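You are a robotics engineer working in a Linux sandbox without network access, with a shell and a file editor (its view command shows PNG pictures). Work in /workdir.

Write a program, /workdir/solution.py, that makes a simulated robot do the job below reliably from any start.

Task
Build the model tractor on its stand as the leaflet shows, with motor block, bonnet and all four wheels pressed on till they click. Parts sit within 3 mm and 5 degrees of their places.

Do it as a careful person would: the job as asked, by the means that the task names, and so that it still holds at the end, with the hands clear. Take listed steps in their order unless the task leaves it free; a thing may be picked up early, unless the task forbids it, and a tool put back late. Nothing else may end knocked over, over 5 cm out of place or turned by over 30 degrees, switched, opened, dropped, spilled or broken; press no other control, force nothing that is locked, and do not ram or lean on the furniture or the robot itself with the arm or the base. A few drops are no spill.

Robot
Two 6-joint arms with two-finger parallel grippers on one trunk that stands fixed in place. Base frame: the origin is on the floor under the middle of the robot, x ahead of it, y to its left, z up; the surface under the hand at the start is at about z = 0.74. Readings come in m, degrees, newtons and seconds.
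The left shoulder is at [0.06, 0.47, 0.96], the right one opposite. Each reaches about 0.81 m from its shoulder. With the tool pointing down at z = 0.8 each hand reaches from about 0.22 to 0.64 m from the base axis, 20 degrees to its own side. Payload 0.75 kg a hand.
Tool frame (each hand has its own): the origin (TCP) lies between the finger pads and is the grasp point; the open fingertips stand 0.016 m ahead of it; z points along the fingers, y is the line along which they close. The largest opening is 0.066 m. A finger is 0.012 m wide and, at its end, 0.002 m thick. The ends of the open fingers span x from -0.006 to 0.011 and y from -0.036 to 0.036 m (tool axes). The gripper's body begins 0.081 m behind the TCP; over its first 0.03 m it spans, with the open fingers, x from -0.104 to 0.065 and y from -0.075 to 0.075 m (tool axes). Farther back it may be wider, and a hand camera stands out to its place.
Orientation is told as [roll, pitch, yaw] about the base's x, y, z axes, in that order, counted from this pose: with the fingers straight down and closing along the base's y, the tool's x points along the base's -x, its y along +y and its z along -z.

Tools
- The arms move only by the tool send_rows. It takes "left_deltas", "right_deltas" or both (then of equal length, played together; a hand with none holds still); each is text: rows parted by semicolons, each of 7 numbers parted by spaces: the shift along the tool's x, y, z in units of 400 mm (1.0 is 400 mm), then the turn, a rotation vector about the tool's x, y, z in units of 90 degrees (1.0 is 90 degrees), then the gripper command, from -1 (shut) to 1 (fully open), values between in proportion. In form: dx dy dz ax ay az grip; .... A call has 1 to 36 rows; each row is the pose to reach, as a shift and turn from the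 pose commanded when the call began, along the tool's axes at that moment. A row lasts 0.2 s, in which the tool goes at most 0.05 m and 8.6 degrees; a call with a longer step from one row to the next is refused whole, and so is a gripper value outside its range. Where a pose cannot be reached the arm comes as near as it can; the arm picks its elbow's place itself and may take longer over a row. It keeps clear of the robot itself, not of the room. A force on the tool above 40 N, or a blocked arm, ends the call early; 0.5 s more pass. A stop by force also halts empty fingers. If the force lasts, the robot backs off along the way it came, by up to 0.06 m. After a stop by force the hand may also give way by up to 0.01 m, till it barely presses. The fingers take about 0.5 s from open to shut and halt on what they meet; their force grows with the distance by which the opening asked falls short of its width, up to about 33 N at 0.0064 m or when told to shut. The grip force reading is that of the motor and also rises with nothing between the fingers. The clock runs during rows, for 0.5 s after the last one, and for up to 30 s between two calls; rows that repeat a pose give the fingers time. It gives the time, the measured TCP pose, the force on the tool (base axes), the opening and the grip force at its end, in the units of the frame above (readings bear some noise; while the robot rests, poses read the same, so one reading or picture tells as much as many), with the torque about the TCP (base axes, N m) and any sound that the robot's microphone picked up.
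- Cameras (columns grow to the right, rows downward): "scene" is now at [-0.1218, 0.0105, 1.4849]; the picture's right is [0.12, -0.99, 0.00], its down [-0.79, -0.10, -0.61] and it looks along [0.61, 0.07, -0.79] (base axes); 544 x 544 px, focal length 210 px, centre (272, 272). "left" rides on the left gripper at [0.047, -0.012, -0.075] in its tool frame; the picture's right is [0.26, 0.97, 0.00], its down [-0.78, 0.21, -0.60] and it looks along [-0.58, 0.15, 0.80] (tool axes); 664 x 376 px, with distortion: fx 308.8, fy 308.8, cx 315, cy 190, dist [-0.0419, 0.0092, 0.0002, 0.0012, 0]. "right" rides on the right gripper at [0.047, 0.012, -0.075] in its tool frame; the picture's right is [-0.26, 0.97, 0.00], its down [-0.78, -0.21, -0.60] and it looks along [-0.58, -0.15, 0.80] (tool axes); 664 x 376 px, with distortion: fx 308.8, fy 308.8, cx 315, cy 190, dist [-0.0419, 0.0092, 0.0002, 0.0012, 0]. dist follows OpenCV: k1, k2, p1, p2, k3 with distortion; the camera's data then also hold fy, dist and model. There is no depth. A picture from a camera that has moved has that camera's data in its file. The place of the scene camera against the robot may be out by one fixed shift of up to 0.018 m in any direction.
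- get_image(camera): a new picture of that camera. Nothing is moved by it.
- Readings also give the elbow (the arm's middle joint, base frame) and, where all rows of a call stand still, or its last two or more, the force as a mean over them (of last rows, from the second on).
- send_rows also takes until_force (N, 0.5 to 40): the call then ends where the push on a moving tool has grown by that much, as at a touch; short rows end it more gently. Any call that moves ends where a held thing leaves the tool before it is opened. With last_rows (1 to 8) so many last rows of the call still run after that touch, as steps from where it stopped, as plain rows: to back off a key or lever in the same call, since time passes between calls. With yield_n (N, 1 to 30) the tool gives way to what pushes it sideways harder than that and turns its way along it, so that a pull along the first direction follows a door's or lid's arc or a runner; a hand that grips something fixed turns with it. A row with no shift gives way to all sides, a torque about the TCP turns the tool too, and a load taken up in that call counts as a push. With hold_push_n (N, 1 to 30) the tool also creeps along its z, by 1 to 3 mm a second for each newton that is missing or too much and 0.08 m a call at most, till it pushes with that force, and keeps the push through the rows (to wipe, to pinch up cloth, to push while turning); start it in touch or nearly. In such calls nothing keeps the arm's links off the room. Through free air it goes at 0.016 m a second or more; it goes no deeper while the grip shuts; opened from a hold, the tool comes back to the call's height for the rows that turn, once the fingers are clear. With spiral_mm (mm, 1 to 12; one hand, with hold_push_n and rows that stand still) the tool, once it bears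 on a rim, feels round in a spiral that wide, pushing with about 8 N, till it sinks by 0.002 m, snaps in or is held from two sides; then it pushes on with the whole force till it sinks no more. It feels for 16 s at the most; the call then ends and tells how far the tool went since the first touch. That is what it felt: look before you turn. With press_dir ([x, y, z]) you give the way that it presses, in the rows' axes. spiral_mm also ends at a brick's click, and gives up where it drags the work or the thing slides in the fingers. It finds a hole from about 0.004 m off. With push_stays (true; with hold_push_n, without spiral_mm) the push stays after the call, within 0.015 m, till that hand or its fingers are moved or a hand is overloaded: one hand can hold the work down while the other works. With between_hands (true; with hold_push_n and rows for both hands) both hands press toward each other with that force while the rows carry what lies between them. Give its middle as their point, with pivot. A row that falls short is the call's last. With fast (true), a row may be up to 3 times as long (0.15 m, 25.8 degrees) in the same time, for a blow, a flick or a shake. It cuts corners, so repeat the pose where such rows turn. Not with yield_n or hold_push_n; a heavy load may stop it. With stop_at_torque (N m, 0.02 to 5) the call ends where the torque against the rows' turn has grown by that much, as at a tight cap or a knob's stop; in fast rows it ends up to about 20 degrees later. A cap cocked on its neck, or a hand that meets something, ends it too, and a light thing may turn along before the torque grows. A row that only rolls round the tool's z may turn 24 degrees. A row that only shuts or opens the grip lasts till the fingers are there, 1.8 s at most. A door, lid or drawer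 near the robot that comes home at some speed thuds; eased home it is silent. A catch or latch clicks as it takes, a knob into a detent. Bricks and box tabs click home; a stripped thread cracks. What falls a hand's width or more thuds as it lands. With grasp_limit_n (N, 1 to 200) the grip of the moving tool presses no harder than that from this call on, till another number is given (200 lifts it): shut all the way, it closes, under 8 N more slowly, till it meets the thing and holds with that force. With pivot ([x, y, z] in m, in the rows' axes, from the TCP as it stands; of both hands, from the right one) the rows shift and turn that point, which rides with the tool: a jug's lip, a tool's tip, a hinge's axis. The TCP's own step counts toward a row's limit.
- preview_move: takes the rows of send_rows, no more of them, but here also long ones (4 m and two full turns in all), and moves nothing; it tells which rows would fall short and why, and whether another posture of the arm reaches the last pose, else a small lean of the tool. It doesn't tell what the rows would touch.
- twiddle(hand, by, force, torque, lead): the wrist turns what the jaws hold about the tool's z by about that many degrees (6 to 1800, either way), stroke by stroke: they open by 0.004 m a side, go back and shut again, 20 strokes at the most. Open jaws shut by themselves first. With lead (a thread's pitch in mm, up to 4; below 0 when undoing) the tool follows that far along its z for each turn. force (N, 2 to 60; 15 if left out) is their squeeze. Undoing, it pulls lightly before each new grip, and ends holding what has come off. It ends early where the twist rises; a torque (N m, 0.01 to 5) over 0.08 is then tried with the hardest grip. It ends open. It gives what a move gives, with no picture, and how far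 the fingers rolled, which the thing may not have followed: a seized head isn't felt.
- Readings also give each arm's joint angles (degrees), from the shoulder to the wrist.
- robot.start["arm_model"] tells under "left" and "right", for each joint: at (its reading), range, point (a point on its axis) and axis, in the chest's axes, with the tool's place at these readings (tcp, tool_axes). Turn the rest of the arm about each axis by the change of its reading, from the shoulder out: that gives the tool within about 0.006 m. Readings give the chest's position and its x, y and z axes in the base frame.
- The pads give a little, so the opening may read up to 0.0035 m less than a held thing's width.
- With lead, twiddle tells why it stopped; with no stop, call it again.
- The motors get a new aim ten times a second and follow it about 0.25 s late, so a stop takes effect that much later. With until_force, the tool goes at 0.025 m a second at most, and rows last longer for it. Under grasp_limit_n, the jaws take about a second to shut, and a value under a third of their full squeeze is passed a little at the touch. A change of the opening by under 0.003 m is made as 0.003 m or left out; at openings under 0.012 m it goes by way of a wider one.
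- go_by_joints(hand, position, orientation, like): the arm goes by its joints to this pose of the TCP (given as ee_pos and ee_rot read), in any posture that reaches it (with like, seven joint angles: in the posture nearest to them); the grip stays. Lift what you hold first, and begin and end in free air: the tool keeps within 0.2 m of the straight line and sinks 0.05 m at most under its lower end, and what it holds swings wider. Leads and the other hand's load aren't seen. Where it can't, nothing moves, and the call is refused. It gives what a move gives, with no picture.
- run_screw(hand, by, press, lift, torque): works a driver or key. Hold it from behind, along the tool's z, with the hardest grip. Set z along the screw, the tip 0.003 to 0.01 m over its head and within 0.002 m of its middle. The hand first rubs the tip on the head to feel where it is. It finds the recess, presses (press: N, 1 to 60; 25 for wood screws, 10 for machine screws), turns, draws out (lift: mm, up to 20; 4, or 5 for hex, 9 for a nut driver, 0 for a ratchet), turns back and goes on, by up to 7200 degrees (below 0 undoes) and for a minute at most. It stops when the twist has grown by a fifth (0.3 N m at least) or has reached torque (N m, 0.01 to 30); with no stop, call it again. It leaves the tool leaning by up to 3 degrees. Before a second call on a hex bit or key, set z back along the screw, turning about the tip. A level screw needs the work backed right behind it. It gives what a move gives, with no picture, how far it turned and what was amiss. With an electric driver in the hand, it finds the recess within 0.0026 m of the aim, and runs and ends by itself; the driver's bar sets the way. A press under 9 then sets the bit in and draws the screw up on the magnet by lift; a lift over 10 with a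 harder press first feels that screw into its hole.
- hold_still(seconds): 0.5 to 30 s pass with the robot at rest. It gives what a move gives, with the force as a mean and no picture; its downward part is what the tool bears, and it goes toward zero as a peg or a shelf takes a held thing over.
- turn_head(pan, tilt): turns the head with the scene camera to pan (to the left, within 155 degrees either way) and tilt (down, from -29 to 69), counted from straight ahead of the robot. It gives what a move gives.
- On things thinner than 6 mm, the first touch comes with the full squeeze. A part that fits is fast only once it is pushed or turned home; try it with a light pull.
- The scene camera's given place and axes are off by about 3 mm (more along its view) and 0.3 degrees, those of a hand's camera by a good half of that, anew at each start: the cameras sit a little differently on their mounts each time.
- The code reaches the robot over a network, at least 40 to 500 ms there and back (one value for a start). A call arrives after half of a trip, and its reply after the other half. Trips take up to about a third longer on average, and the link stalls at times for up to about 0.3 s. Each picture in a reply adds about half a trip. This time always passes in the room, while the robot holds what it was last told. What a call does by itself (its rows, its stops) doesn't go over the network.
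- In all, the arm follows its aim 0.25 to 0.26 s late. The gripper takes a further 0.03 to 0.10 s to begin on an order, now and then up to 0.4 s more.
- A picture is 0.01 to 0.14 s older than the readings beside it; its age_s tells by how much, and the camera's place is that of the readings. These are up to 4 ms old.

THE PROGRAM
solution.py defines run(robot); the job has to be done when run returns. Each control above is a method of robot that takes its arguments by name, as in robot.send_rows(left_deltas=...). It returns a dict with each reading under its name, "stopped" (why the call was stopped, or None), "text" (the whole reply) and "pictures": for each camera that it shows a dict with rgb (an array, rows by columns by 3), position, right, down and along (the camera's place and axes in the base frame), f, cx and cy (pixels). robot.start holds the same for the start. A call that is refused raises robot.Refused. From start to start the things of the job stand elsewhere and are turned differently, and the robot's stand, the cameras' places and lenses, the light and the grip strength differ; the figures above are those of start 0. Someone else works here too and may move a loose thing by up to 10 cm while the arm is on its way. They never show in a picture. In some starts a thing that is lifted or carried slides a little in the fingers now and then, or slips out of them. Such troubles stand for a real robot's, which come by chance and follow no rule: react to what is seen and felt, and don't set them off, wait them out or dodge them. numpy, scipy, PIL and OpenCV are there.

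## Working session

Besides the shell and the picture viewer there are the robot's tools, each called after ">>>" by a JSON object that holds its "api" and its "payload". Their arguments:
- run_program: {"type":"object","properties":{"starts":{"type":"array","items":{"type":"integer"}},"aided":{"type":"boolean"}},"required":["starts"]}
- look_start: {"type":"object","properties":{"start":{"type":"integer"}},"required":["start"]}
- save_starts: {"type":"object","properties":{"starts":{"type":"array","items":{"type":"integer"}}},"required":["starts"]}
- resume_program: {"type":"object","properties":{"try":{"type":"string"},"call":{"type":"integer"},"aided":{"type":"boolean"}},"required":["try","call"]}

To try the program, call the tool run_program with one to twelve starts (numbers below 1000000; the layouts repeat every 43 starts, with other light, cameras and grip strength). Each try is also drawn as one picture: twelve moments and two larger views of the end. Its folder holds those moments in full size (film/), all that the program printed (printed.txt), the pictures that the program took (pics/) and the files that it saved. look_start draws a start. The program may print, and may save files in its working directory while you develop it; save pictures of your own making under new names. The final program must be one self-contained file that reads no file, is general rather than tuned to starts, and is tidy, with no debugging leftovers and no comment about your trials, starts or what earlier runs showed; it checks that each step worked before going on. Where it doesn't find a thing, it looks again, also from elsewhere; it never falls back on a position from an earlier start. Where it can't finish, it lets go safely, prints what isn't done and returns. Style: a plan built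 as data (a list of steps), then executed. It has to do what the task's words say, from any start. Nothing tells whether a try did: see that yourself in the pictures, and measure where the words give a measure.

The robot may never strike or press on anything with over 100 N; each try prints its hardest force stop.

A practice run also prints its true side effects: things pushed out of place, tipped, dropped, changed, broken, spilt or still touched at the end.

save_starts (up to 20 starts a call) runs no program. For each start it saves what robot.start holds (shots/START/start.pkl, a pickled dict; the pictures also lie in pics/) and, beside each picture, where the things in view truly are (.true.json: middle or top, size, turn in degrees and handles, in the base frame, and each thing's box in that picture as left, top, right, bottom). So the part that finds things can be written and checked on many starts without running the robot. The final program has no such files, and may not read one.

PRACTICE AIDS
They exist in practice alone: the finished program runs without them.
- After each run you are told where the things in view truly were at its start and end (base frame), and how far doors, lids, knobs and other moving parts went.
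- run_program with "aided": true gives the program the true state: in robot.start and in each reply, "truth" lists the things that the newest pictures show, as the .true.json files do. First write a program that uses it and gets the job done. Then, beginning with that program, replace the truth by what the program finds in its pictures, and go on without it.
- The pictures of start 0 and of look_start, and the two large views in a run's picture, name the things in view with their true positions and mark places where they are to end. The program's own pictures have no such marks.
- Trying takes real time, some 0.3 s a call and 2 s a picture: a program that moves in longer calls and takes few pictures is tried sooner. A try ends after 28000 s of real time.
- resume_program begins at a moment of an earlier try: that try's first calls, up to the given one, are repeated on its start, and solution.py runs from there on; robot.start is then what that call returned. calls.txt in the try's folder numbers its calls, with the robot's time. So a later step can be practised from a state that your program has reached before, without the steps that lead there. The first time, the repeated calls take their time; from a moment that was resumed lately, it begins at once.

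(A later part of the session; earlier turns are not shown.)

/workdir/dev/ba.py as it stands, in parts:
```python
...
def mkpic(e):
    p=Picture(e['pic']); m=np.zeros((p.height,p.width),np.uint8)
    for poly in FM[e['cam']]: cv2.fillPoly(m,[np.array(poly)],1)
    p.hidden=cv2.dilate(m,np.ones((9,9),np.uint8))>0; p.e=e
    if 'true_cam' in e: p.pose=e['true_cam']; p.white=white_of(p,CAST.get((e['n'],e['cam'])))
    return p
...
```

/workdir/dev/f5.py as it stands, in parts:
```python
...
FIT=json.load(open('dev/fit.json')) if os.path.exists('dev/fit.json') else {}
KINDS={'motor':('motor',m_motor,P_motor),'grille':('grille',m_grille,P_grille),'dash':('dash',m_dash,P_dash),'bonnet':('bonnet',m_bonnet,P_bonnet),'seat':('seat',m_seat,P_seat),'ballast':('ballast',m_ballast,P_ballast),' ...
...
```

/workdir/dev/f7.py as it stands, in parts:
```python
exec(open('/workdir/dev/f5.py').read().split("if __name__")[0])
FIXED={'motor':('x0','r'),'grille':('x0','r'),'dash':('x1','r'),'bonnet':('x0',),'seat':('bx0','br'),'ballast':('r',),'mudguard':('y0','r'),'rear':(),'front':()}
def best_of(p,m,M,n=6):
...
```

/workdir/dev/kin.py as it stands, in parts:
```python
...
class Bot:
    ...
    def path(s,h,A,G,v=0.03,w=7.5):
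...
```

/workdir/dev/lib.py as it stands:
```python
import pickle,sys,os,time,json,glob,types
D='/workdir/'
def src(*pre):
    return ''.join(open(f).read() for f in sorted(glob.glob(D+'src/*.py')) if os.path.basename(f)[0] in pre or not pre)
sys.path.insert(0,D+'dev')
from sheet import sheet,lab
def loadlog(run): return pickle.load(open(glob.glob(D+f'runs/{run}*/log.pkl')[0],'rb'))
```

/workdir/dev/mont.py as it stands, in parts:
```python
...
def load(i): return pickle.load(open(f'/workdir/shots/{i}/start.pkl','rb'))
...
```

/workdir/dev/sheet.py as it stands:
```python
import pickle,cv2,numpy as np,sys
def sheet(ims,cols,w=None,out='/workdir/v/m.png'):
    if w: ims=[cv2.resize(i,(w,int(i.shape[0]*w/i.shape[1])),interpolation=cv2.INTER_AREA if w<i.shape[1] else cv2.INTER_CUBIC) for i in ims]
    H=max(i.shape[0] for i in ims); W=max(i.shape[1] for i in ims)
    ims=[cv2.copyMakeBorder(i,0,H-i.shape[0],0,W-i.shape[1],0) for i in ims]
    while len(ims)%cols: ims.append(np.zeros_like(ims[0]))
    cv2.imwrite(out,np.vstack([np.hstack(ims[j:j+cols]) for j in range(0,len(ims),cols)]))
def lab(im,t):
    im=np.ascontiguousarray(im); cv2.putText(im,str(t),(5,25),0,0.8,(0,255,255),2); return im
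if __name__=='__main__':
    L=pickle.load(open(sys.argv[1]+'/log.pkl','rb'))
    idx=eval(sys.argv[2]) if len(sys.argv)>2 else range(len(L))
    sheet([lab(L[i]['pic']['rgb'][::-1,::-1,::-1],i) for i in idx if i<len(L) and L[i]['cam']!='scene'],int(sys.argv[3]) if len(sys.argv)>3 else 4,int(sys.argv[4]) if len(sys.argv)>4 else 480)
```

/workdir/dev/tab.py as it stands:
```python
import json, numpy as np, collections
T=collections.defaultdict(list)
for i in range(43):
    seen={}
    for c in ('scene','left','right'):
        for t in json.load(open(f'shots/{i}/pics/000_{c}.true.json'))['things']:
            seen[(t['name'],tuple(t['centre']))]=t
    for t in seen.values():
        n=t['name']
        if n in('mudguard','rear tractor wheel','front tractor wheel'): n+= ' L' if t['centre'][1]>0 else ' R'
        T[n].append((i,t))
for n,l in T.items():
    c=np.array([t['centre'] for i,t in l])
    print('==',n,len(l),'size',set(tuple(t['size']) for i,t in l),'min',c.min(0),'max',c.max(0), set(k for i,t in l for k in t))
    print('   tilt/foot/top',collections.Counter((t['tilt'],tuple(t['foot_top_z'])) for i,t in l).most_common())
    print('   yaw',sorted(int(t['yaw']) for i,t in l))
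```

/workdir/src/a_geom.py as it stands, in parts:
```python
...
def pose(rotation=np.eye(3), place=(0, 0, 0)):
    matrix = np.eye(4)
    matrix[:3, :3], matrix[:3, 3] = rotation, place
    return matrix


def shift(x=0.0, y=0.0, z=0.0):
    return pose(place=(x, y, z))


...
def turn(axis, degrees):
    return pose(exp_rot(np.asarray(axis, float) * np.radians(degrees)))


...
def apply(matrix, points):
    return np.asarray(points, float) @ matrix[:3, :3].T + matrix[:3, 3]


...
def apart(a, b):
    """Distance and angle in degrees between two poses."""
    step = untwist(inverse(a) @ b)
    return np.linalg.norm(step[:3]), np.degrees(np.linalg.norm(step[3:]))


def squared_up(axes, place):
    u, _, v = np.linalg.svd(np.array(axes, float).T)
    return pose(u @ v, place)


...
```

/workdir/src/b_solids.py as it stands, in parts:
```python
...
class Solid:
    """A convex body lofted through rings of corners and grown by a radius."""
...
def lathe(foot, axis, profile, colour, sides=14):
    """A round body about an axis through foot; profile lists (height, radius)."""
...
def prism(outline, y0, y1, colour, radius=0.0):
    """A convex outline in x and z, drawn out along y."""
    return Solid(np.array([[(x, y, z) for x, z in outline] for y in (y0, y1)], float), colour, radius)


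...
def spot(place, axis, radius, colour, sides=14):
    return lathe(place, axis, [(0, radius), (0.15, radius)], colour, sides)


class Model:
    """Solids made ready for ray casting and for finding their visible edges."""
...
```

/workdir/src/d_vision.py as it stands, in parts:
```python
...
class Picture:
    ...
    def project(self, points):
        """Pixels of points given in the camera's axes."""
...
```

View /workdir/v/m.png

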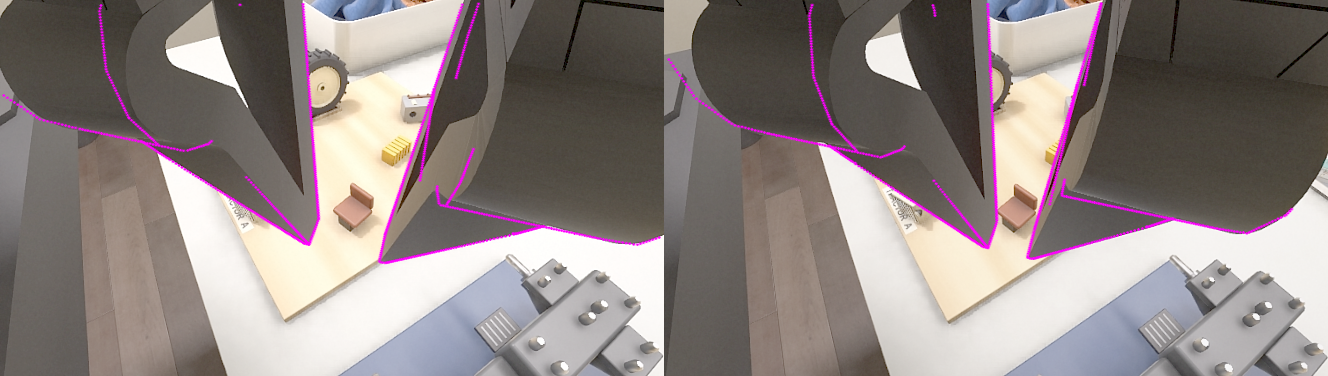

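```bash
cd /workdir; cat > src/e_arms.py <<'E'


# ---------------------------------------------------------------- the arms


def about(axis, radians):
    c, s = np.cos(radians), np.sin(radians)
    return np.array([[[1, 0, 0], [0, c, -s], [0, s, c]], [[c, 0, s], [0, 1, 0], [-s, 0, c]],
                     [[c, -s, 0], [s, c, 0], [0, 0, 1]]][axis])


class Linkage:
    """An arm's geometry: waist, shoulder, elbow and a wrist of three joints. Angles are in radians."""
    JOINTS = ((2, -1), (1, 1), (1, 1), (0, -1), (1, 1), (0, -1))
    FLANGE = np.array([-Z, Y, X]).T

    def __init__(self, model, chest):
        points = apply(chest, np.array(model['point']) * 1000)
        tool = chest @ squared_up(model['tool_axes'], np.array(model['tcp']) * 1000)
        self.shoulder = points[1]
        self.upper, self.fore, self.hand = np.linalg.norm(np.diff([*points[[1, 3, 5]], tool[:3, 3]], axis=0), axis=1)
        room = np.radians(np.array(model['range']) - np.array(model['at'])[:, None])[[0, 1, 3, 4, 5, 6]]
        self.lowest, self.highest = (self.angles(tool)[:, None] + room).T

    def tool(self, angles):
        return self.motion(angles)[0]

    def motion(self, angles):
        """The tool's pose, and how it shifts and turns in the base frame with each joint."""
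        rotation, place, axes, pivots = np.eye(3), self.shoulder, [], []
        for (axis, sign), value, length in zip(self.JOINTS, angles, (0, self.upper, self.fore, 0, 0, self.hand)):
            axes.append(rotation[:, axis] * sign)
            pivots.append(place)
            rotation = rotation @ about(axis, sign * value)
            place = place + rotation[:, 0] * length
        return pose(rotation @ self.FLANGE, place), np.c_[np.cross(axes, place - pivots), axes].T

    def stretch(self, tool):
        return np.linalg.norm(tool[:3, 3] - self.hand * tool[:3, 2] - self.shoulder)

    def angles(self, tool):
        x, y, z = tool[:3, 3] - self.hand * tool[:3, 2] - self.shoulder
        a, b = self.upper, self.fore
        bend = np.arccos(np.clip((x * x + y * y + z * z - a * a - b * b) / (2 * a * b), -1, 1))
        waist = -np.arctan2(y, x)
        lift = -np.arctan2(z, np.hypot(x, y)) - np.arctan2(b * np.sin(bend), a + b * np.cos(bend))
        n = (about(2, -waist) @ about(1, lift + bend)).T @ tool[:3, :3] @ self.FLANGE.T
        return np.array([waist, lift, bend, -np.arctan2(n[1, 0], -n[2, 0]),
                         np.arccos(np.clip(n[0, 0], -1, 1)), -np.arctan2(n[0, 1], n[0, 2])])
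E
cat > dev/h2.py <<'E'
import sys; sys.path.insert(0,'/workdir/dev')
from lib import *
exec(src('a','e'))
np.set_printoptions(precision=2,suppress=True,linewidth=190)
def rd(l,h): return pose(Rotation.from_euler('xyz',l[h+'_ee_rot'],degrees=True).as_matrix()@np.diag([-1.,1,-1]),np.array(l[h+'_ee_pos'])*1000)
A=[]
for s in range(43):
    st=pickle.load(open(f'shots/{s}/start.pkl','rb')); ch=squared_up(st['chest axes'],np.array(st['chest position'])*1000)
    for h in('left','right'):
        K=Linkage(st['arm_model'][h],ch); q=K.angles(rd(st,h)); A.append(np.r_[K.shoulder*[1,1 if h=='left' else -1,1],K.upper,K.fore,K.hand,np.degrees(q)-np.array(st[h+'_joint angles'])[[0,1,3,4,5,6]],apart(K.tool(q),rd(st,h))])
print(np.min(A,0)); print(np.max(A,0)); print(np.degrees(K.lowest),np.degrees(K.highest))
st=pickle.load(open(f'shots/25/start.pkl','rb')); ch=squared_up(st['chest axes'],np.array(st['chest position'])*1000)
R=pickle.load(open('runs/008_start25/rec.pkl','rb')); prev=None
for tag,h,cmd,l in R:
    if tag!='hyst' or h!='left': continue
    K=Linkage(st['arm_model'][h],ch); c=cmd.copy(); c[:3,3]*=1000; qc=np.degrees(K.angles(c)); q=np.degrees(K.angles(rd(l,h)))
    if prev is not None: print('step',q-prev,'lag',qc-q)
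    prev=q
E
python3 dev/h2.py | cut -c1-150
```

```text
[  59.71  469.78  959.7   305.8   299.88  199.72 -120.62  -78.91  -11.35   -0.35   -0.18 -120.03    0.      0.  ]
[ 60.29 470.22 960.2  305.91 300.09 199.83   0.11 -78.68 -11.06   0.24   0.12   0.18   0.     0.  ]
[-257.59 -182.77   -9.23 -174.73 -105.03 -257.01] [ 92.41  -8.77 166.77 175.27 125.97  92.99]
step [-0.02  0.04  0.01  0.05 -0.14 -0.03] lag [-0.15  0.37 -0.1   0.02 -0.26 -0.23]
step [ 0.    0.34 -0.22  0.16  0.    0.06] lag [-0.12  0.15  0.05 -0.07 -0.18 -0.21]
step [ 0.    0.01  0.01  0.01 -0.04 -0.1 ] lag [-0.08  0.26 -0.01  0.   -0.06 -0.03]
step [ 0.01  0.05 -0.1   0.06 -0.04 -0.03] lag [-0.04  0.33  0.03  0.02  0.06  0.08]
step [ 0.    0.02  0.04  0.08  0.22 -0.02] lag [-0.01  0.43 -0.07  0.02 -0.08  0.18]
step [ 0.01  0.02 -0.02 -0.   -0.    0.01] lag [ 0.03  0.53 -0.11  0.11 -0.    0.25]
step [-0.02  0.38 -0.06  0.06  0.36  0.21] lag [ 0.09  0.27 -0.11  0.13 -0.28  0.12]
step [ 0.09  0.18 -0.06 -0.09  0.01  0.24] lag [ 0.04  0.21 -0.11  0.29 -0.21 -0.04]
step [-0.    0.18 -0.07  0.17  0.01  0.05] lag [ 0.08  0.15 -0.1   0.2  -0.15 -0.01]
step [ 0.03  0.04 -0.07 -0.    0.04  0.02] lag [ 0.1   0.23 -0.09  0.28 -0.1   0.05]
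step [ 0.06 -0.04  0.06  0.15 -0.06 -0.09] lag [ 0.07  0.4  -0.21  0.21  0.04  0.22]
step [-0.01  0.13 -0.13  0.04  0.13 -0.03] lag [ 0.12  0.39 -0.14  0.25 -0.01  0.33]
step [ 0.16  0.05 -0.02 -0.08 -0.11  0.3 ] lag [-0.    0.45 -0.18  0.41  0.18  0.12]
step [-0.01  0.03  0.13  0.03  0.19  0.4 ] lag [ 0.05  0.54 -0.37  0.46  0.06 -0.2 ]
step [0.12 0.14 0.01 0.02 0.01 0.14] lag [-0.03  0.52 -0.44  0.52  0.13 -0.26]
step [ 0.    0.07 -0.13  0.2   0.16 -0.09] lag [-0.07  0.33 -0.25  0.24 -0.11 -0.25]
step [-0.   -0.01  0.01 -0.05  0.09  0.01] lag [-0.11  0.22 -0.19  0.21 -0.28 -0.34]
step [-0.05 -0.02  0.    0.11  0.03 -0.19] lag [-0.1   0.13 -0.14  0.02 -0.4  -0.23]
step [ 0.02  0.04 -0.03 -0.11 -0.26 -0.22] lag [-0.16 -0.04 -0.05  0.05 -0.22 -0.09]
step [-0.01  0.01 -0.02  0.    0.01 -0.01] lag [-0.19 -0.17  0.03 -0.03 -0.31 -0.16]
step [-0.18 -0.06  0.07  0.03 -0.07 -0.28] lag [-0.06 -0.23  0.02 -0.14 -0.32  0.04]
step [-0.01  0.01 -0.03  0.    0.02 -0.02] lag [-0.09 -0.35  0.11 -0.22 -0.42 -0.02]
step [-0.01  0.01 -0.02  0.    0.01 -0.01] lag [-0.12 -0.48  0.19 -0.3  -0.51 -0.09]
step [-0.19 -0.01  0.18  0.01 -0.62 -0.44] lag [ 0.03 -0.59  0.07 -0.39  0.03  0.27]
step [ 0.02  0.04 -0.08 -0.05  0.12  0.03] lag [-0.03 -0.75  0.21 -0.42 -0.17  0.16]
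step [-0.01 -0.06  0.05 -0.52 -0.17  0.11] lag [-0.05 -0.81  0.22  0.02 -0.08 -0.03]
step [ 0.02  0.04 -0.08 -0.05  0.12  0.03] lag [-0.11 -0.98  0.36 -0.01 -0.28 -0.14]
step [-0.04 -0.07  0.11  0.05 -0.13 -0.05] lag [-0.11 -1.02  0.31 -0.14 -0.23 -0.17]
step [-0.1  -0.03  0.01 -0.04  0.08 -0.08] lag [-0.05 -1.12  0.36 -0.18 -0.4  -0.16]
step [-0.08  0.03 -0.06  0.02 -0.41 -0.39] lag [-0.01 -1.27  0.48 -0.28 -0.06  0.14]
step [-0.   -0.06  0.14 -0.02  0.14  0.02] lag [-0.04 -1.33  0.4  -0.34 -0.28  0.04]
step [-0.04  0.04 -0.14 -0.42 -0.02  0.12] lag [-0.04 -1.49  0.59 -0.   -0.33 -0.16]
step [ 0.02 -0.04  0.04 -0.1  -0.05  0.07] lag [-0.11 -1.57  0.61  0.02 -0.37 -0.31]
step [-0.02 -0.21  0.17  0.07 -0.28 -0.44] lag [-0.13 -1.49  0.51 -0.13 -0.17  0.05]
step [-0.07 -0.04  0.06  0.02 -0.05 -0.17] lag [-0.1  -1.56  0.51 -0.23 -0.19  0.14]
step [-0.03 -0.05  0.08 -0.04  0.03 -0.1 ] lag [-0.11 -1.63  0.49 -0.27 -0.31  0.17]
step [-0.11 -0.1  -0.06 -0.02  0.02 -0.04] lag [-0.04 -1.65  0.62 -0.33 -0.41  0.12]
step [-0.02 -0.16  0.05 -0.4  -0.07 -0.07] lag [-0.05 -1.61  0.62 -0.02 -0.42  0.11]
step [ 0.   -0.07  0.04 -0.04 -0.11  0.01] lag [-0.1  -1.66  0.64 -0.06 -0.39  0.02]
step [-0.07 -0.05  0.05  0.01 -0.02 -0.07] lag [-0.07 -1.73  0.65 -0.15 -0.46  0.01]
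step [-0.06 -0.02 -0.02  0.01  0.03 -0.07] lag [-0.05 -1.83  0.73 -0.24 -0.56 -0.  ]
step [ 0.01 -0.49  0.34 -0.43 -0.55  0.16] lag [-0.1  -1.46  0.46  0.11 -0.09 -0.25]
step [-0.06 -0.06  0.08  0.01 -0.04 -0.05] lag [-0.08 -1.53  0.44  0.02 -0.14 -0.27]
step [-0.02 -0.02 -0.01  0.01  0.02 -0.02] lag [-0.1  -1.63  0.51 -0.07 -0.24 -0.33]
step [-0.12 -0.27  0.13 -0.04 -0.18 -0.51] lag [-0.02 -1.48  0.43 -0.11 -0.13  0.11]
step [ 0.   -0.01 -0.02  0.    0.03 -0.01] lag [ 0.02 -1.35  0.39 -0.03 -0.08  0.2 ]
step [ 0.01 -0.07  0.26 -0.03 -0.18  0.07] lag [ 0.05 -1.16  0.07  0.07  0.18  0.21]
step [-0.05 -0.01 -0.01  0.07  0.31  0.4 ] lag [ 0.14 -1.04  0.02  0.09 -0.05 -0.11]
step [ 0.07 -0.02  0.01 -0.11 -0.03  0.11] lag [ 0.11 -0.9  -0.06  0.27  0.06 -0.14]
step [ 0.04 -0.01 -0.04  0.33  0.15 -0.02] lag [ 0.11 -0.77 -0.08  0.02 -0.01 -0.04]
step [-0.    0.02 -0.07  0.01  0.05 -0.02] lag [ 0.15 -0.66 -0.07  0.1   0.02  0.05]
step [ 0.03 -0.06  0.09  0.06 -0.13 -0.09] lag [ 0.15 -0.48 -0.21  0.11  0.23  0.22]
step [ 0.    0.05 -0.28  0.23  0.51  0.04] lag [ 0.19 -0.41  0.01 -0.03 -0.21  0.26]
step [ 0.03  0.03 -0.08  0.    0.05  0.02] lag [ 0.21 -0.32  0.03  0.05 -0.18  0.32]
step [ 0.16 -0.04  0.07  0.04 -0.1   0.05] lag [ 0.08 -0.16 -0.1   0.08  0.01  0.35]
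step [-0.    0.   -0.12  0.11  0.17  0.31] lag [ 0.13 -0.04 -0.04  0.06 -0.08  0.12]
step [ 0.04  0.05 -0.15 -0.01  0.13  0.12] lag [ 0.13  0.02  0.05  0.15 -0.13  0.08]
step [ 0.   -0.   -0.19  0.16  0.18 -0.01] lag [ 0.16  0.15  0.18  0.07 -0.23  0.17]
step [ 0.02  0.01 -0.01 -0.    0.01  0.02] lag [ 0.19  0.26  0.13  0.15 -0.16  0.24]
step [ 0.14  0.03  0.03 -0.01 -0.05  0.05] lag [ 0.09  0.35  0.04  0.24 -0.03  0.26]
step [ 0.17  0.38 -0.15  0.02  0.51  0.49] lag [-0.04  0.09  0.13  0.3  -0.46 -0.15]
step [-0.03 -0.01  0.07  0.15 -0.11 -0.07] lag [ 0.03  0.22 -0.01  0.24 -0.27  0.  ]
step [ 0.01 -0.02  0.04  0.05 -0.1  -0.01] lag [ 0.06  0.36 -0.1   0.27 -0.09  0.09]
```

```bash
cd /workdir; cat dev/f5.py | head -30; cat > dev/g3.py <<'E'
exec(open('/workdir/dev/f5.py').read().split("if __name__")[0])
S={e['id']:e for e in pickle.load(open('dev/survey.pkl','rb'))}
ims=[]
for kind,n in eval(sys.argv[1]):
    _,fn,P=KINDS[kind]; m=Model(fn(NS(**{**P,**FIT[kind]})))
    V=pickle.load(open(f'dev/views_{kind}.pkl','rb'))
    for i,M in [V[j] for j in np.linspace(0,min(len(V)-1,11),n).astype(int)]:
        p=mkpic(S[i]); c=apply(M,m.middle); u=p.project(c); r=m.reach*p.focal/c[2]*1.05
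        im=cv2.warpAffine(p.rgb,np.array([[-r/130,0,u[0]+r],[0,-r/130,u[1]+r]]),(260,260),flags=cv2.INTER_CUBIC|cv2.WARP_INVERSE_MAP)
        ims.append(lab((255*(np.clip(im,0,255)/255)**.65).astype(np.uint8)[:,:,::-1],i[2:]))
sheet(ims,6)
E
python3 dev/g3.py "[('mudguard',12),('bonnet',6),('ballast',3),('steering',3)]"
```

```text
exec(open('/workdir/dev/ba.py').read())
S=pickle.load(open('dev/survey.pkl','rb'))
FIT=json.load(open('dev/fit.json')) if os.path.exists('dev/fit.json') else {}
KINDS={'motor':('motor',m_motor,P_motor),'grille':('grille',m_grille,P_grille),'dash':('dash',m_dash,P_dash),'bonnet':('bonnet',m_bonnet,P_bonnet),'seat':('seat',m_seat,P_seat),'ballast':('ballast',m_ballast,P_ballast),'mudguard':('mudguard',m_mudguard,P_mudguard),'roll':('roll',m_roll,P_roll),'steering':('steering',m_steering,P_steering),'air':('air',m_air,P_air),'exhaust':('exhaust',m_exhaust,P_exhaust),'rear':('rear',m_wheel,P_rear),'front':('front tr',m_wheel,P_front)}
def multi(ps,m,W,spans):
    for span in spans:
        A=[]
        for p in ps:
            M=inverse(p.pose)@W; E=visible_edges(p,m,M,spacing=2.5)
            if len(E.points)>10: d,w,J=match_edges(p,E,M,span); A.append((d,w*E.trust,J,E.trust))
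        d,w,J,t=(np.concatenate(a) for a in zip(*A)); x=np.zeros(6)
        for it in range(5):
            r=d-J@x; ww=w/(1+(r/max(1,span/2/(1+it)))**2)**2
            x=np.linalg.solve((J.T*ww)@J+np.diag([.5]*3+[200]*3),(J.T*ww)@d)
        W=W@twist(x)
    return W,(w*np.exp(-r*r/4)).sum()/t.sum()
def views_of(kind,m):
    key=KINDS[kind][0]; groups={}
    for e in S:
        for t in e['truth']:
            if key in t['name'] and (t['tilt']==0 or kind in('motor','rear','front') and t['tilt']==90):
                c=np.array(t['centre'])*1000; q=apply(inverse(e['true_cam']),c)
                if q[2]<50 or np.linalg.norm(q)>235: continue
                p=mkpic(e); p.pose=e['true_cam']; 
                ring=p.project(q+np.array([[1,0,0],[-1,0,0],[0,1,0],[0,-1,0],[0,0,0]])*m.reach*.7)
                if p.shows(ring).all() and abs(q[0]/q[2])<1 and abs(q[1]/q[2])<.7: groups.setdefault((e['n'],tuple(c)),(t,[]))[1].append(p)
    out=[]
    for (n,c),(t,ps) in groups.items():
        if kind=='motor': Rs=[turn(Z,t['yaw']+a)@turn(X,90) for a in(0,90,180,270)]
        elif kind in('rear','front'): Rs=[turn(Z,t['yaw'])@turn(X,-90*np.sign(c[1]))]
```

View /workdir/v/m.png

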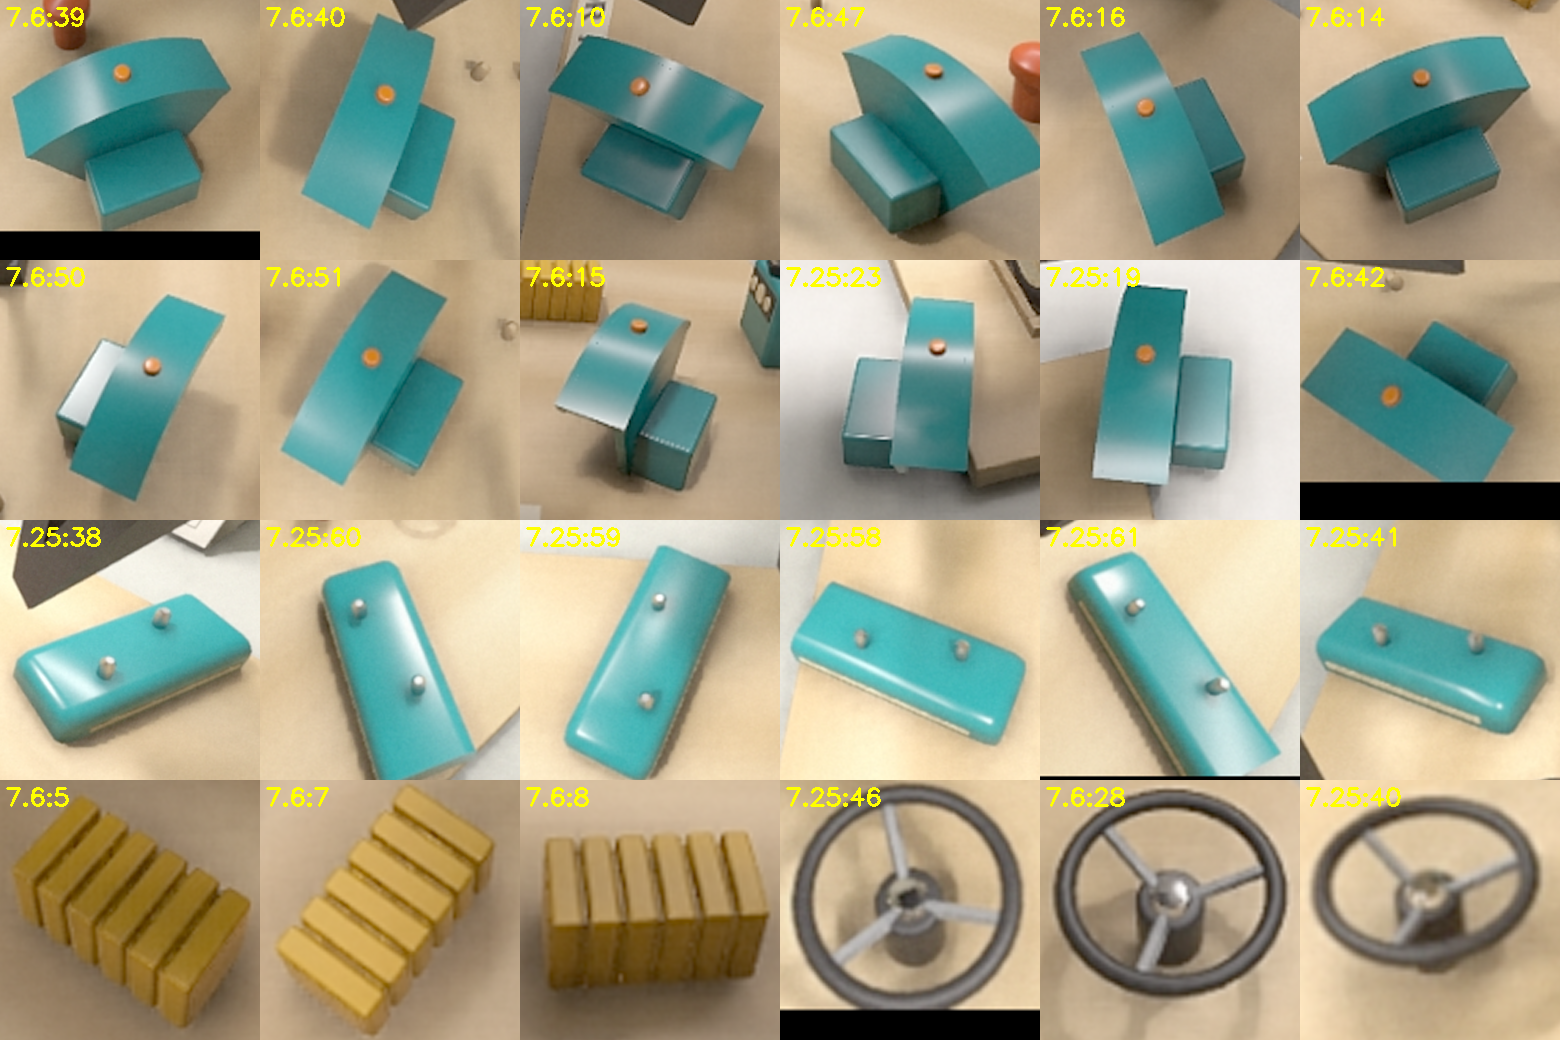

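```bash
cd /workdir; python3 dev/tab.py | grep == | cut -c1-110; python3 - <<'E'
import json
F=json.load(open('dev/fit.json')); F['mudguard'].update(t=1.6,y1=7.2,y2=9,fz=0); F['bonnet'].update(h=14,w=16)
json.dump(F,open('dev/fit.json','w'))
s=open('dev/f7.py').read().replace("'mudguard':('y0','r')","'mudguard':('y0','r','t','y2','y1')"); open('dev/f7.py','w').write(s)
E
python3 dev/f7.py mudguard,bonnet 6; cat dev/f2.py
```

```text
== tractor chassis on its stand 43 size {(0.124, 0.21, 0.088)} min [ 0.352 -0.071  0.784] max [0.543 0.063 0.7
== radiator grille 43 size {(0.043, 0.016, 0.03)} min [0.264 0.083 0.748] max [0.635 0.364 0.764] {'name', 'si
== dash and fuel tank 43 size {(0.03, 0.023, 0.044)} min [0.256 0.066 0.75 ] max [0.557 0.456 0.771] {'name', 
== steering wheel 43 size {(0.032, 0.032, 0.017)} min [ 0.405 -0.274  0.748] max [ 0.688 -0.104  0.757] {'name
== exhaust stack 43 size {(0.012, 0.012, 0.048)} min [ 0.508 -0.232  0.746] max [ 0.684 -0.08   0.773] {'name'
== air cleaner 43 size {(0.016, 0.016, 0.022)} min [ 0.393 -0.304  0.76 ] max [ 0.567 -0.115  0.76 ] {'name', 
== brown tractor seat 43 size {(0.03, 0.028, 0.035)} min [0.239 0.07  0.749] max [0.57  0.458 0.766] {'name', 
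== roll bar 43 size {(0.05, 0.01, 0.08)} min [ 0.296 -0.24   0.789] max [ 0.423 -0.118  0.789] {'name', 'size'
== front ballast 42 size {(0.034, 0.018, 0.018)} min [0.275 0.06  0.749] max [0.576 0.426 0.758] {'name', 'siz
== mudguard L 43 size {(0.032, 0.056, 0.034)} min [0.288 0.114 0.751] max [0.593 0.446 0.766] {'name', 'size',
== mudguard R 43 size {(0.032, 0.056, 0.034)} min [ 0.293 -0.383  0.751] max [ 0.529 -0.12   0.766] {'name', '
== grey motor block 43 size {(0.028, 0.058, 0.038)} min [0.488 0.17  0.754] max [0.677 0.364 0.763] {'name', '
== teal bonnet 43 size {(0.033, 0.081, 0.022)} min [ 0.495 -0.352  0.751] max [ 0.673 -0.188  0.76 ] {'name', 
== rear tractor wheel L 43 size {(0.083, 0.083, 0.022)} min [0.396 0.27  0.791] max [0.531 0.385 0.791] {'name
== front tractor wheel L 43 size {(0.047, 0.047, 0.014)} min [0.29  0.252 0.773] max [0.426 0.384 0.773] {'nam
== rear tractor wheel R 42 size {(0.083, 0.083, 0.022)} min [ 0.413 -0.411  0.791] max [ 0.524 -0.302  0.791] 
== front tractor wheel R 2 size {(0.047, 0.047, 0.014)} min [ 0.327 -0.414  0.773] max [ 0.427 -0.293  0.773] 
support 0.457 mad 0.11
support 0.458 mad 0.10
mudguard 21 l=13.71 y0=-7.0 y1=7.2 h=15.31 r=1.0 y2=9.0 y3=24.63 R=48.62 t=1.6 cz=-13.19 a=24.82 fl=12.53 fz=-0.84 ly=15.62 lr=1.94 lh=1.59
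support 0.556 mad 0.11
support 0.599 mad 0.12
bonnet 5 x0=-40.5 x1=41.85 w=15.72 h=11.14 r=5.64 n=6.65 nw=3.24 nh=6.37 ax=-15.88 ay=-5.08 ex=18.36 ey=5.64 ph=7.49
exec(open('/workdir/dev/ba.py').read())
V=pickle.load(open('dev/chassis_views.pkl','rb'))
m=Model(m_chassis(NS(**P_chassis)))
views=[]
for e,M,W,run in V:
    p=mkpic(e); p.W=W;p.run=run
    M,s=refine(p,m,M,(2,))
    if s>.38: views.append([p,M])
P=bundle(m_chassis,P_chassis,views,fixed=('pw',),spans=(5,4,4,3,3,2,2,2),sig=2)
print(P)
pickle.dump((P,[(v[0].e,v[1],v[0].W,v[0].run) for v in views]),open('dev/chassis_fit.pkl','wb'))
m=Model(m_chassis(NS(**P)))
np.set_printoptions(precision=1,suppress=True,linewidth=150)
for p,M in views:
    tcp=read_tcp(p.e); true=p.W@inverse(M)@inverse(p.read_pose)@tcp
    E=untwist(inverse(tcp)@true)
    if p.run.endswith('25'): print(p.e['cam'][0],np.array(p.e['last'][p.e['cam']+'_joint angles'])[[0,1,3,4,5,6]].round(),'world',true[:3,3]-tcp[:3,3],np.degrees(log_rot(true@inverse(tcp))),'tool',E[:3],np.degrees(E[3:]))
```

View /workdir/v/m.png

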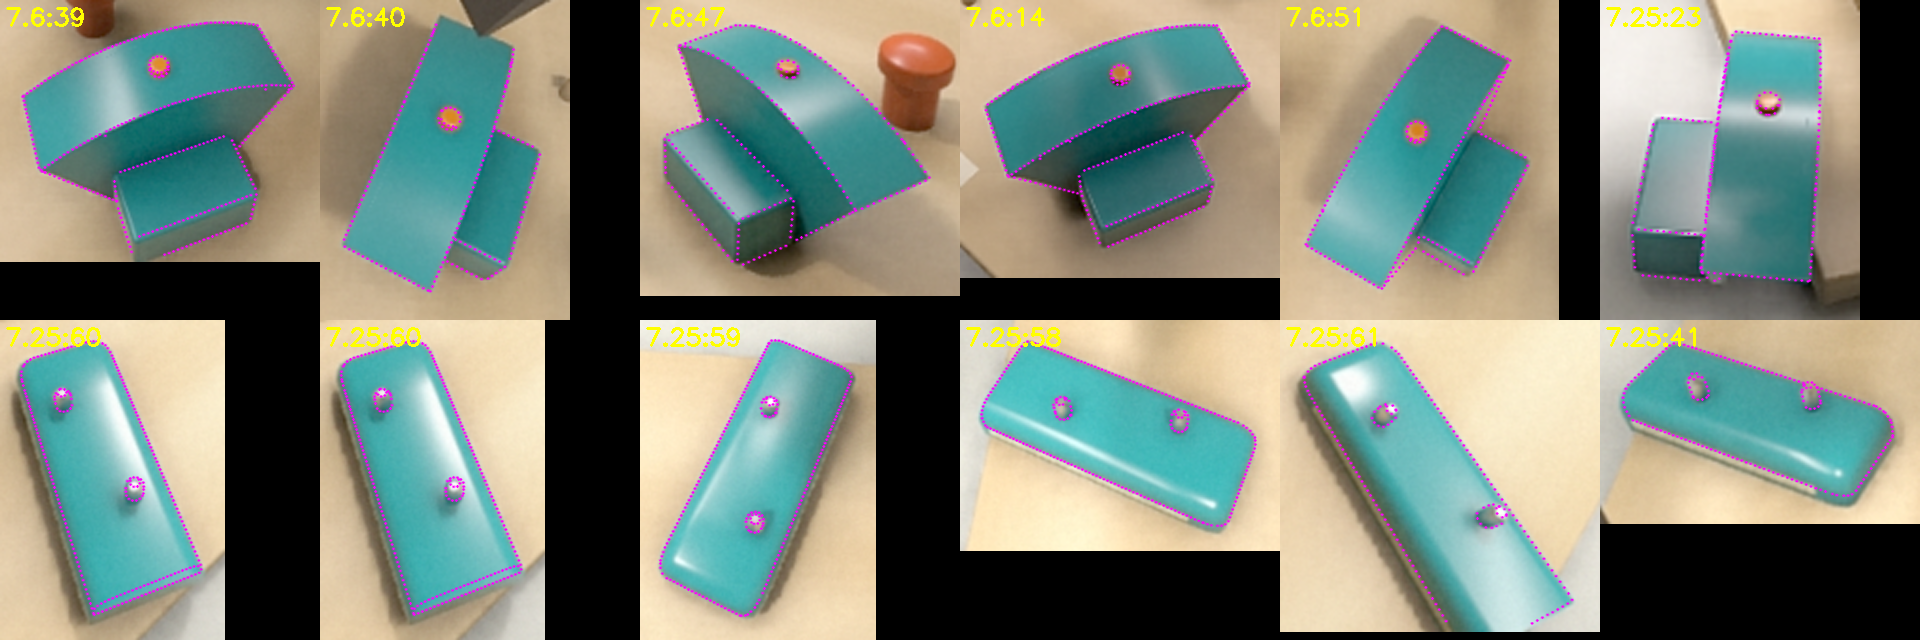

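```bash
cd /workdir; python3 - <<'E'
import pickle
R=pickle.load(open('runs/008_start25/rec.pkl','rb'))
for tag,h,cmd,l in R:
    if tag in('until','push'): print(tag,[k for k in l if not k.startswith('right')]); print('\n'.join(x for x in l['text'].split('\n') if not x.startswith('right')));print()
P,V=pickle.load(open('dev/chassis_fit.pkl','rb')); print(P)
E
```

```text
until ['stopped', 'text', 'time_s', 'left_ee_pos', 'left_ee_rot', 'left_ft_force', 'left_wrist_torque', 'left_finger_gap', 'left_finger_force', 'left_joint angles', 'left_elbow', "left joints allow a turn about the tool's z of", 'chest position', 'chest axes', 'stopped in row 10 (left hand)']
time_s: 178.2
left_ee_pos: [0.3623, 0.1572, 0.7667]
left_ee_rot: [-0.5, -0.4, -0.1]
left_ft_force: [-1.2, 2.1, 2.3]
left_wrist_torque: [-0.12, -0.05, 0.02]
left_finger_gap: 0.0
left_finger_force: 25.3
left_joint angles: [45.9, 34.1, 0.0, 99.9, 0.2, 45.4, 45.7]
left_elbow: [0.2109, 0.3141, 1.1751]
left joints allow a turn about the tool's z of: [220.0, -130.0]
chest position: [0.0, 0.0001, 0.9598]
chest axes: [[1.0, 0.0, 0.0001], [0.0, 1.0, 0.0], [-0.0001, 0.0, 1.0]]
stopped in row 10 (left hand): the force on the tool changed by as much as was asked; the commanded pose now lies on the row's line, as far along as the tool got

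push ['stopped', 'text', 'time_s', 'left_ee_pos', 'left_ee_rot', 'left_ft_force', 'left_mean force', 'left_wrist_torque', 'left_finger_gap', 'left_finger_force', 'left_joint angles', 'left_elbow', "left joints allow a turn about the tool's z of", 'chest position', 'chest axes']
time_s: 182.5
left_ee_pos: [0.3638, 0.1557, 0.7665]
left_ee_rot: [-0.8, -0.8, -0.2]
left_ft_force: [-6.4, 6.3, 17.3]
left_mean force: [-5.59, 6.07, 16.76]
left_wrist_torque: [0.19, 0.34, 0.0]
left_finger_gap: 0.0
left_finger_force: 25.8
left_joint angles: [46.0, 34.2, 0.0, 99.9, 0.1, 44.8, 45.6]
left_elbow: [0.2109, 0.313, 1.175]
left joints allow a turn about the tool's z of: [220.0, -130.0]
chest position: [-0.0002, 0.0001, 0.9598]
chest axes: [[1.0, 0.0, 0.0003], [0.0, 1.0, 0.0], [-0.0003, 0.0, 1.0]]

{'pl': 105.15, 'pw': 62.0, 'pt': 9.15, 'pr': -0.9, 'fx0': -8.44, 'fx1': 75.88, 'fw': 12.86, 'fz0': 52.76, 'fz1': 65.97, 'nx1': 96.53, 'nw': 11.99, 'nz0': 48.56, 'nz1': 55.96, 'hx0': -93.29, 'hx1': -8.69, 'hw': 15.22, 'hz0': 52.12, 'hz1': 80.27, 'hr': 2.78, 'tl': 12.15, 'tw': 4.8, 'tz0': 57.56, 'tz1': 58.15, 'ax': 58.35, 'aw': 3.98, 'ay': 34.14, 'az': 48.02, 'mr': 4.61, 'mf': 41.01, 'mrr': 2.43, 'mfr': 4.0, 'ph': 8.2, 'sf': -54.55, 'sr': -66.66, 'r': 2.51, 'p0': -61.11, 'p1': 25.98, 'fr': 11.26, 'fh': 4.18, 'fr2': 5.95, 'por': 5.83, 'sx0': -75.02, 'sx1': -46.98, 'sy': 34.69, 'sz0': 74.31, 'bx0': -32.83, 'bx1': -8.34, 'by': 32.5, 'bz': 59.86, 'rx': -61.09, 'rz': 66.24, 'tr0': 10.73, 'tr1': 7.95, 'ty': 35.06, 'cr': 6.05, 'cy': 37.33, 'rr': 2.99, 'ry': 54.57, 'fcr': 5.92, 'fcy': 34.28, 'far': 3.03, 'fy': 45.58, 'grx': 64.33, 'gry': 7.13, 'bax': 87.68, 'bay': 6.64, 'dax': -20.03, 'day': 6.74, 'rox': -86.34, 'roy': 9.11, 'g0': -69.17, 'g1': -53.01, 'gy': 27.28}
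```

```bash
cd /workdir; cat > src/c1_models.py <<'E'


# ---------------------------------------------------------------- the kit
# The tractor's axes: x to its front, y to its left, z up from the table under the middle of the stand.
# Each part has its origin on its socket face and goes on along its own -z.

SIDES = (1, -1)


def slab(x0, x1, half_width, z0, z1, colour, radius=0.0):
    return box(x0, x1, -half_width, half_width, z0, z1, colour, radius)


def socket(x, y, radius=2.7):
    return spot((x, y, 0), -Z, radius, 'black', 10)


def tube(points, radius, colour):
    return [rod(a, b, radius, colour) for a, b in zip(points, points[1:])]


def chassis():
    solids = [slab(-105.0, 105.0, 62.0, 0, 8.0, 'blue', 0.4), slab(-9, 75.9, 12.9, 52.8, 66.0, 'frame', 1),
              slab(73, 96.5, 12.0, 48.6, 56.0, 'frame', 0.8), slab(-93.3, -8.7, 15.2, 52.1, 80.2, 'frame', 2.8),
              slab(-105.4, -93, 4.8, 56.0, 59.0, 'black', 0.5), slab(54.3, 62.3, 33.0, 44.0, 52.0, 'frame', 0.8),
              peg(5.0, 0, 66), peg(41.0, 0, 66, 4.0), peg(-54.6, 0, 80), peg(-66.6, 0, 80)]
    for x in (-61.0, 26.0):
        solids += [lathe((x, 0, 8), Z, [(0, 11.3), (4.8, 6.0)], 'steel', 20), rod((x, 0, 12), (x, 0, 53), 5.8, 'steel')]
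    for side in SIDES:
        out = side * Y
        solids += [box(-75.0, -47.0, side * 13, side * 34.7, 74.3, 80.2, 'frame', 0.8),
                   box(-32.8, -8.4, side * 15, side * 32.5, 57.5, 59.9, 'black', 0.4),
                   lathe((-61, 0, 66), out, [(15, 10.7), (35.0, 8.0)], 'frame', 18),
                   lathe((-61, 0, 66), out, [(35, 6.0), (37.3, 6.0)], 'steel', 18),
                   lathe((58.3, 0, 48), out, [(32, 5.9), (34.3, 5.9)], 'steel', 18),
                   peg(-61, side * 37.3, 66, 3, 17.2, out), peg(58.3, side * 34.3, 48, 3, 11.3, out)]
        solids += [peg(x, side * y, z) for x, y, z in ((64.3, 7.1, 66), (87.7, 6.6, 56), (-20.0, 6.8, 80),
                                                       (-86.3, 9.1, 80), (-69.1, 27.3, 80), (-53.0, 27.3, 80))]
    return solids


def motor():
    solids = [slab(-28.8, 28.8, 11.9, 0, 22.0, 'grey', 1.2), slab(-26.6, 26.6, 9.7, 20, 30.0, 'grey', 1.2),
              peg(15.0, 0, 30, 3.0), peg(-15.0, 0, 30, 2.0), socket(18, 0, 4.1), socket(-18, 0),
              rod((-20.8, 11.8, 19.1), (20.8, 11.8, 19.1), 2.1, 'copper'),
              rod((-23.7, 11.2, 7.0), (-8.0, 11.2, 7.0), 3.0, 'black'), rod((15.9, 11.3, 3.1), (15.9, 11.3, 12.4), 2.7, 'cream')]
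    return solids + [rod((x, 11.8, 19), (x, 11.8, 25.2), 1.5, 'copper') for x in np.linspace(-19.3, 19.3, 4)]


def grille():
    solids = [slab(-7.7, 7.7, 15.0, 0, 30.0, 'cream', 1.2), slab(7.5, 8.6, 11.8, 3.2, 27.2, 'bars')]
    for side in SIDES:
        solids += [lathe((0, side * 18.2, 21.0), X, [(2.2, 0.7), (5.4, 3.3), (8.1, 3.6)], 'black'), socket(0, side * 7.1)]
    return solids


COLUMN = shift(-4.9, 0, 30) @ turn(Y, -24.2) @ shift(z=6.1)


def dash():
    column = [lathe((0, 0, 0), Z, [(-8, 4.1), (0, 4.1)], 'black'), peg(0, 0, 0)]
    return [slab(-9.9, 9.9, 14.9, 0, 30.0, 'teal', 1.8), slab(-10.3, -9.9, 11.9, 17.2, 26.8, 'bars'),
            lathe((4.6, -8.7, 30), Z, [(0, 2.0), (1.6, 2.0)], 'steel'), socket(0, 6.8), socket(0, -6.8),
            *(solid.at(COLUMN) for solid in column)]


def bonnet():
    def section(x, half_width, height, radius):
        shoulder = [(x, half_width - radius + radius * np.cos(t), height - radius + radius * np.sin(t))
                    for t in np.radians([0, 30, 60, 90])]
        half = [(x, half_width, 0)] + shoulder
        return half + [(x, -y, z) for x, y, z in half[::-1]]

    sections = [section(-40.5, 16.0, 14.0, 5.6), section(34.0, 16.0, 14.0, 5.6), section(37.3, 15.5, 13.2, 5.6),
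                section(39.7, 14.2, 11.0, 4.5), section(40.5, 12.4, 8.0, 2.8)]
    stripes = [box(-36.0, 32.0, side * 15.9, side * 16.4, 3.0, 5.5, 'cream') for side in SIDES]
    return [Solid(np.array(sections, float), 'teal'), peg(-16.3, -4.6, 14), peg(18.7, 4.6, 14),
            socket(6.5, 0, 3.2), socket(-23.5, 0, 2.2), *stripes]


def wheel(radius, width, rim, bevel):
    tread = [(0, radius - bevel), (bevel, radius), (width - bevel, radius), (width, radius - bevel)]
    return [lathe((0, 0, 0), Z, tread, 'black', 36), spot((0, 0, 0), -Z, rim, 'cream', 28),
            spot((0, 0, width), Z, rim, 'cream', 28), spot((0, 0, -0.2), -Z, 3.1, 'black')]


def rear_wheel():
    return wheel(41.8, 21.0, 27.0, 4.0)


def front_wheel():
    return wheel(23.9, 13.0, 15.5, 2.6)


def ballast():
    plates = [box(-8.9, 8.9, y - 2.3, y + 2.3, 0, 17.8, 'yellow', 0.6) for y in np.linspace(-14.7, 14.7, 6)]
    return plates + [slab(-8.2, 8.2, 16, 0, 16.2, 'yellow'), socket(0, 6.6), socket(0, -6.6)]


def seat():
    back = slab(-2.5, 2.5, 13.8, 0, 17.0, 'brown', 1.9).at(shift(-12.3, 0, 18.0) @ turn(Y, -2.6))
    return [slab(-11.4, 11.4, 7.9, 0, 12.5, 'black', 0.8), slab(-13.1, 13.2, 15.0, 12.5, 18.6, 'brown', 2.5), back,
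            socket(6, 0), socket(-6, 0)]


def mudguard():
    outer, inner = ([(r * np.sin(t), r * np.cos(t) - 13.8) for t in np.radians(np.linspace(-35.5, 35.5, 9))]
                    for r in (48.2, 46.6))
    roof = [prism([inner[i], outer[i], outer[i + 1], inner[i + 1]], 7.1, 24.6, 'teal') for i in range(8)]
    return [box(-13.9, 13.9, -7.1, 7.1, 0, 14.6, 'teal', 1), prism(inner + [(12.5, 0), (-12.5, 0)], 7.1, 8.9, 'teal'),
            lathe((0, 15.7, 34.4), Z, [(0, 1.9), (1.6, 1.9)], 'orange'), socket(8, 0), socket(-8, 0), *roof]


def roll_bar():
    half = [(16.1, 10), (16.1, 34.0), (21.6, 46.5), (21.6, 70.8), (19.8, 75.2), (15.4, 77.0)]
    points = [(0, y, z) for y, z in half] + [(0, -y, z) for y, z in half[::-1]]
    return [slab(-5.0, 5.0, 19.1, 0, 10.8, 'black', 0.6), *tube(points, 2.8, 'black')]


def steering_wheel():
    rim = [(14.7 * np.cos(t), 14.7 * np.sin(t), 15.4) for t in np.linspace(0, 2 * np.pi, 19)]
    return [lathe((0, 0, 0), Z, [(0, 4.9), (11.7, 4.9)], 'black', 16), *tube(rim, 1.5, 'black')]


def air_cleaner():
    return [lathe((0, 0, 0), Z, [(0, 5.8), (15.2, 5.8)], 'red', 18), socket(0, 0),
            lathe((0, 0, 0), Z, [(15.1, 7.9), (20.4, 7.9), (21.4, 5.5), (22.0, 2)], 'red', 18)]


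def exhaust():
    return [lathe((0, 0, 0), Z, [(0, 6.1), (27.4, 6.1), (30.9, 2.5)], 'pipe', 16),
            lathe((0, 0, 0), Z, [(30.9, 2.5), (47.6, 2.5)], 'pipe'), socket(0, 0)]


def fingers(gap):
    """Both fingers in the tool's axes."""
    tip, middle, root = ([(x0, inner, z), (x1, inner, z), (x1, outer, z), (x0, outer, z)] for z, x0, x1, inner, outer in
                         ((16.4, -2.0, 8.0, 0, 1.7), (-30, -18.5, 17.6, 4.5, 21.3), (-70, -33.0, 26.1, 8.3, 34.5)))
    finger = [Solid(np.array([tip, middle]), 'black'), Solid(np.array([middle, root]), 'black'),
              lathe((15.2, 6, -53.2), Y, [(0, 13.3), (18.9, 13.3)], 'black', 16)]
    return [solid.at(np.diag([1, side, 1, 1]) @ shift(y=gap / 2)) for side in SIDES for solid in finger]


def hand(gap):
    """Fingers, rail, camera, motor housing and wrist."""
    return fingers(gap) + [slab(-36, 36, 78, -135, -70, 'black'), slab(25, 68, 28, -92, -60, 'black'),
                           slab(-108, -30, 35, -160, -81, 'black'), slab(-38, 38, 38, -240, -130, 'black')]
E
python3 - <<'E'
s=open('/workdir/src/e_arms.py').read()
old=s[s.index("        room = np.radians"):s.index("    def tool(self, angles)")]
new='''        room = np.radians(np.array(model['range']) - np.array(model['at'])[:, None])[self.DRIVEN]
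        axes = np.array(model['axis'])[self.DRIVEN] @ chest[:3, :3].T
        room *= np.sign((self.motion(self.angles(tool))[1][3:].T * axes).sum(1))[:, None]
        self.lowest, self.highest = np.sort(self.angles(tool)[:, None] + room).T

'''
s=s.replace(old,new).replace("    FLANGE =","    DRIVEN = [0, 1, 3, 4, 5, 6]\n    FLANGE =")
open('/workdir/src/e_arms.py','w').write(s)
E
python3 dev/h2.py | head -3
```

```text
[  59.71  469.78  959.7   305.8   299.88  199.72 -120.62  -78.91  -11.35   -0.35   -0.18 -120.03    0.      0.  ]
[ 60.29 470.22 960.2  305.91 300.09 199.83   0.11 -78.68 -11.06   0.24   0.12   0.18   0.     0.  ]
[-175.03 -182.77   -9.23 -174.97 -105.03 -175.05] [174.97  -8.77 166.77 175.03 125.97 174.95]
```

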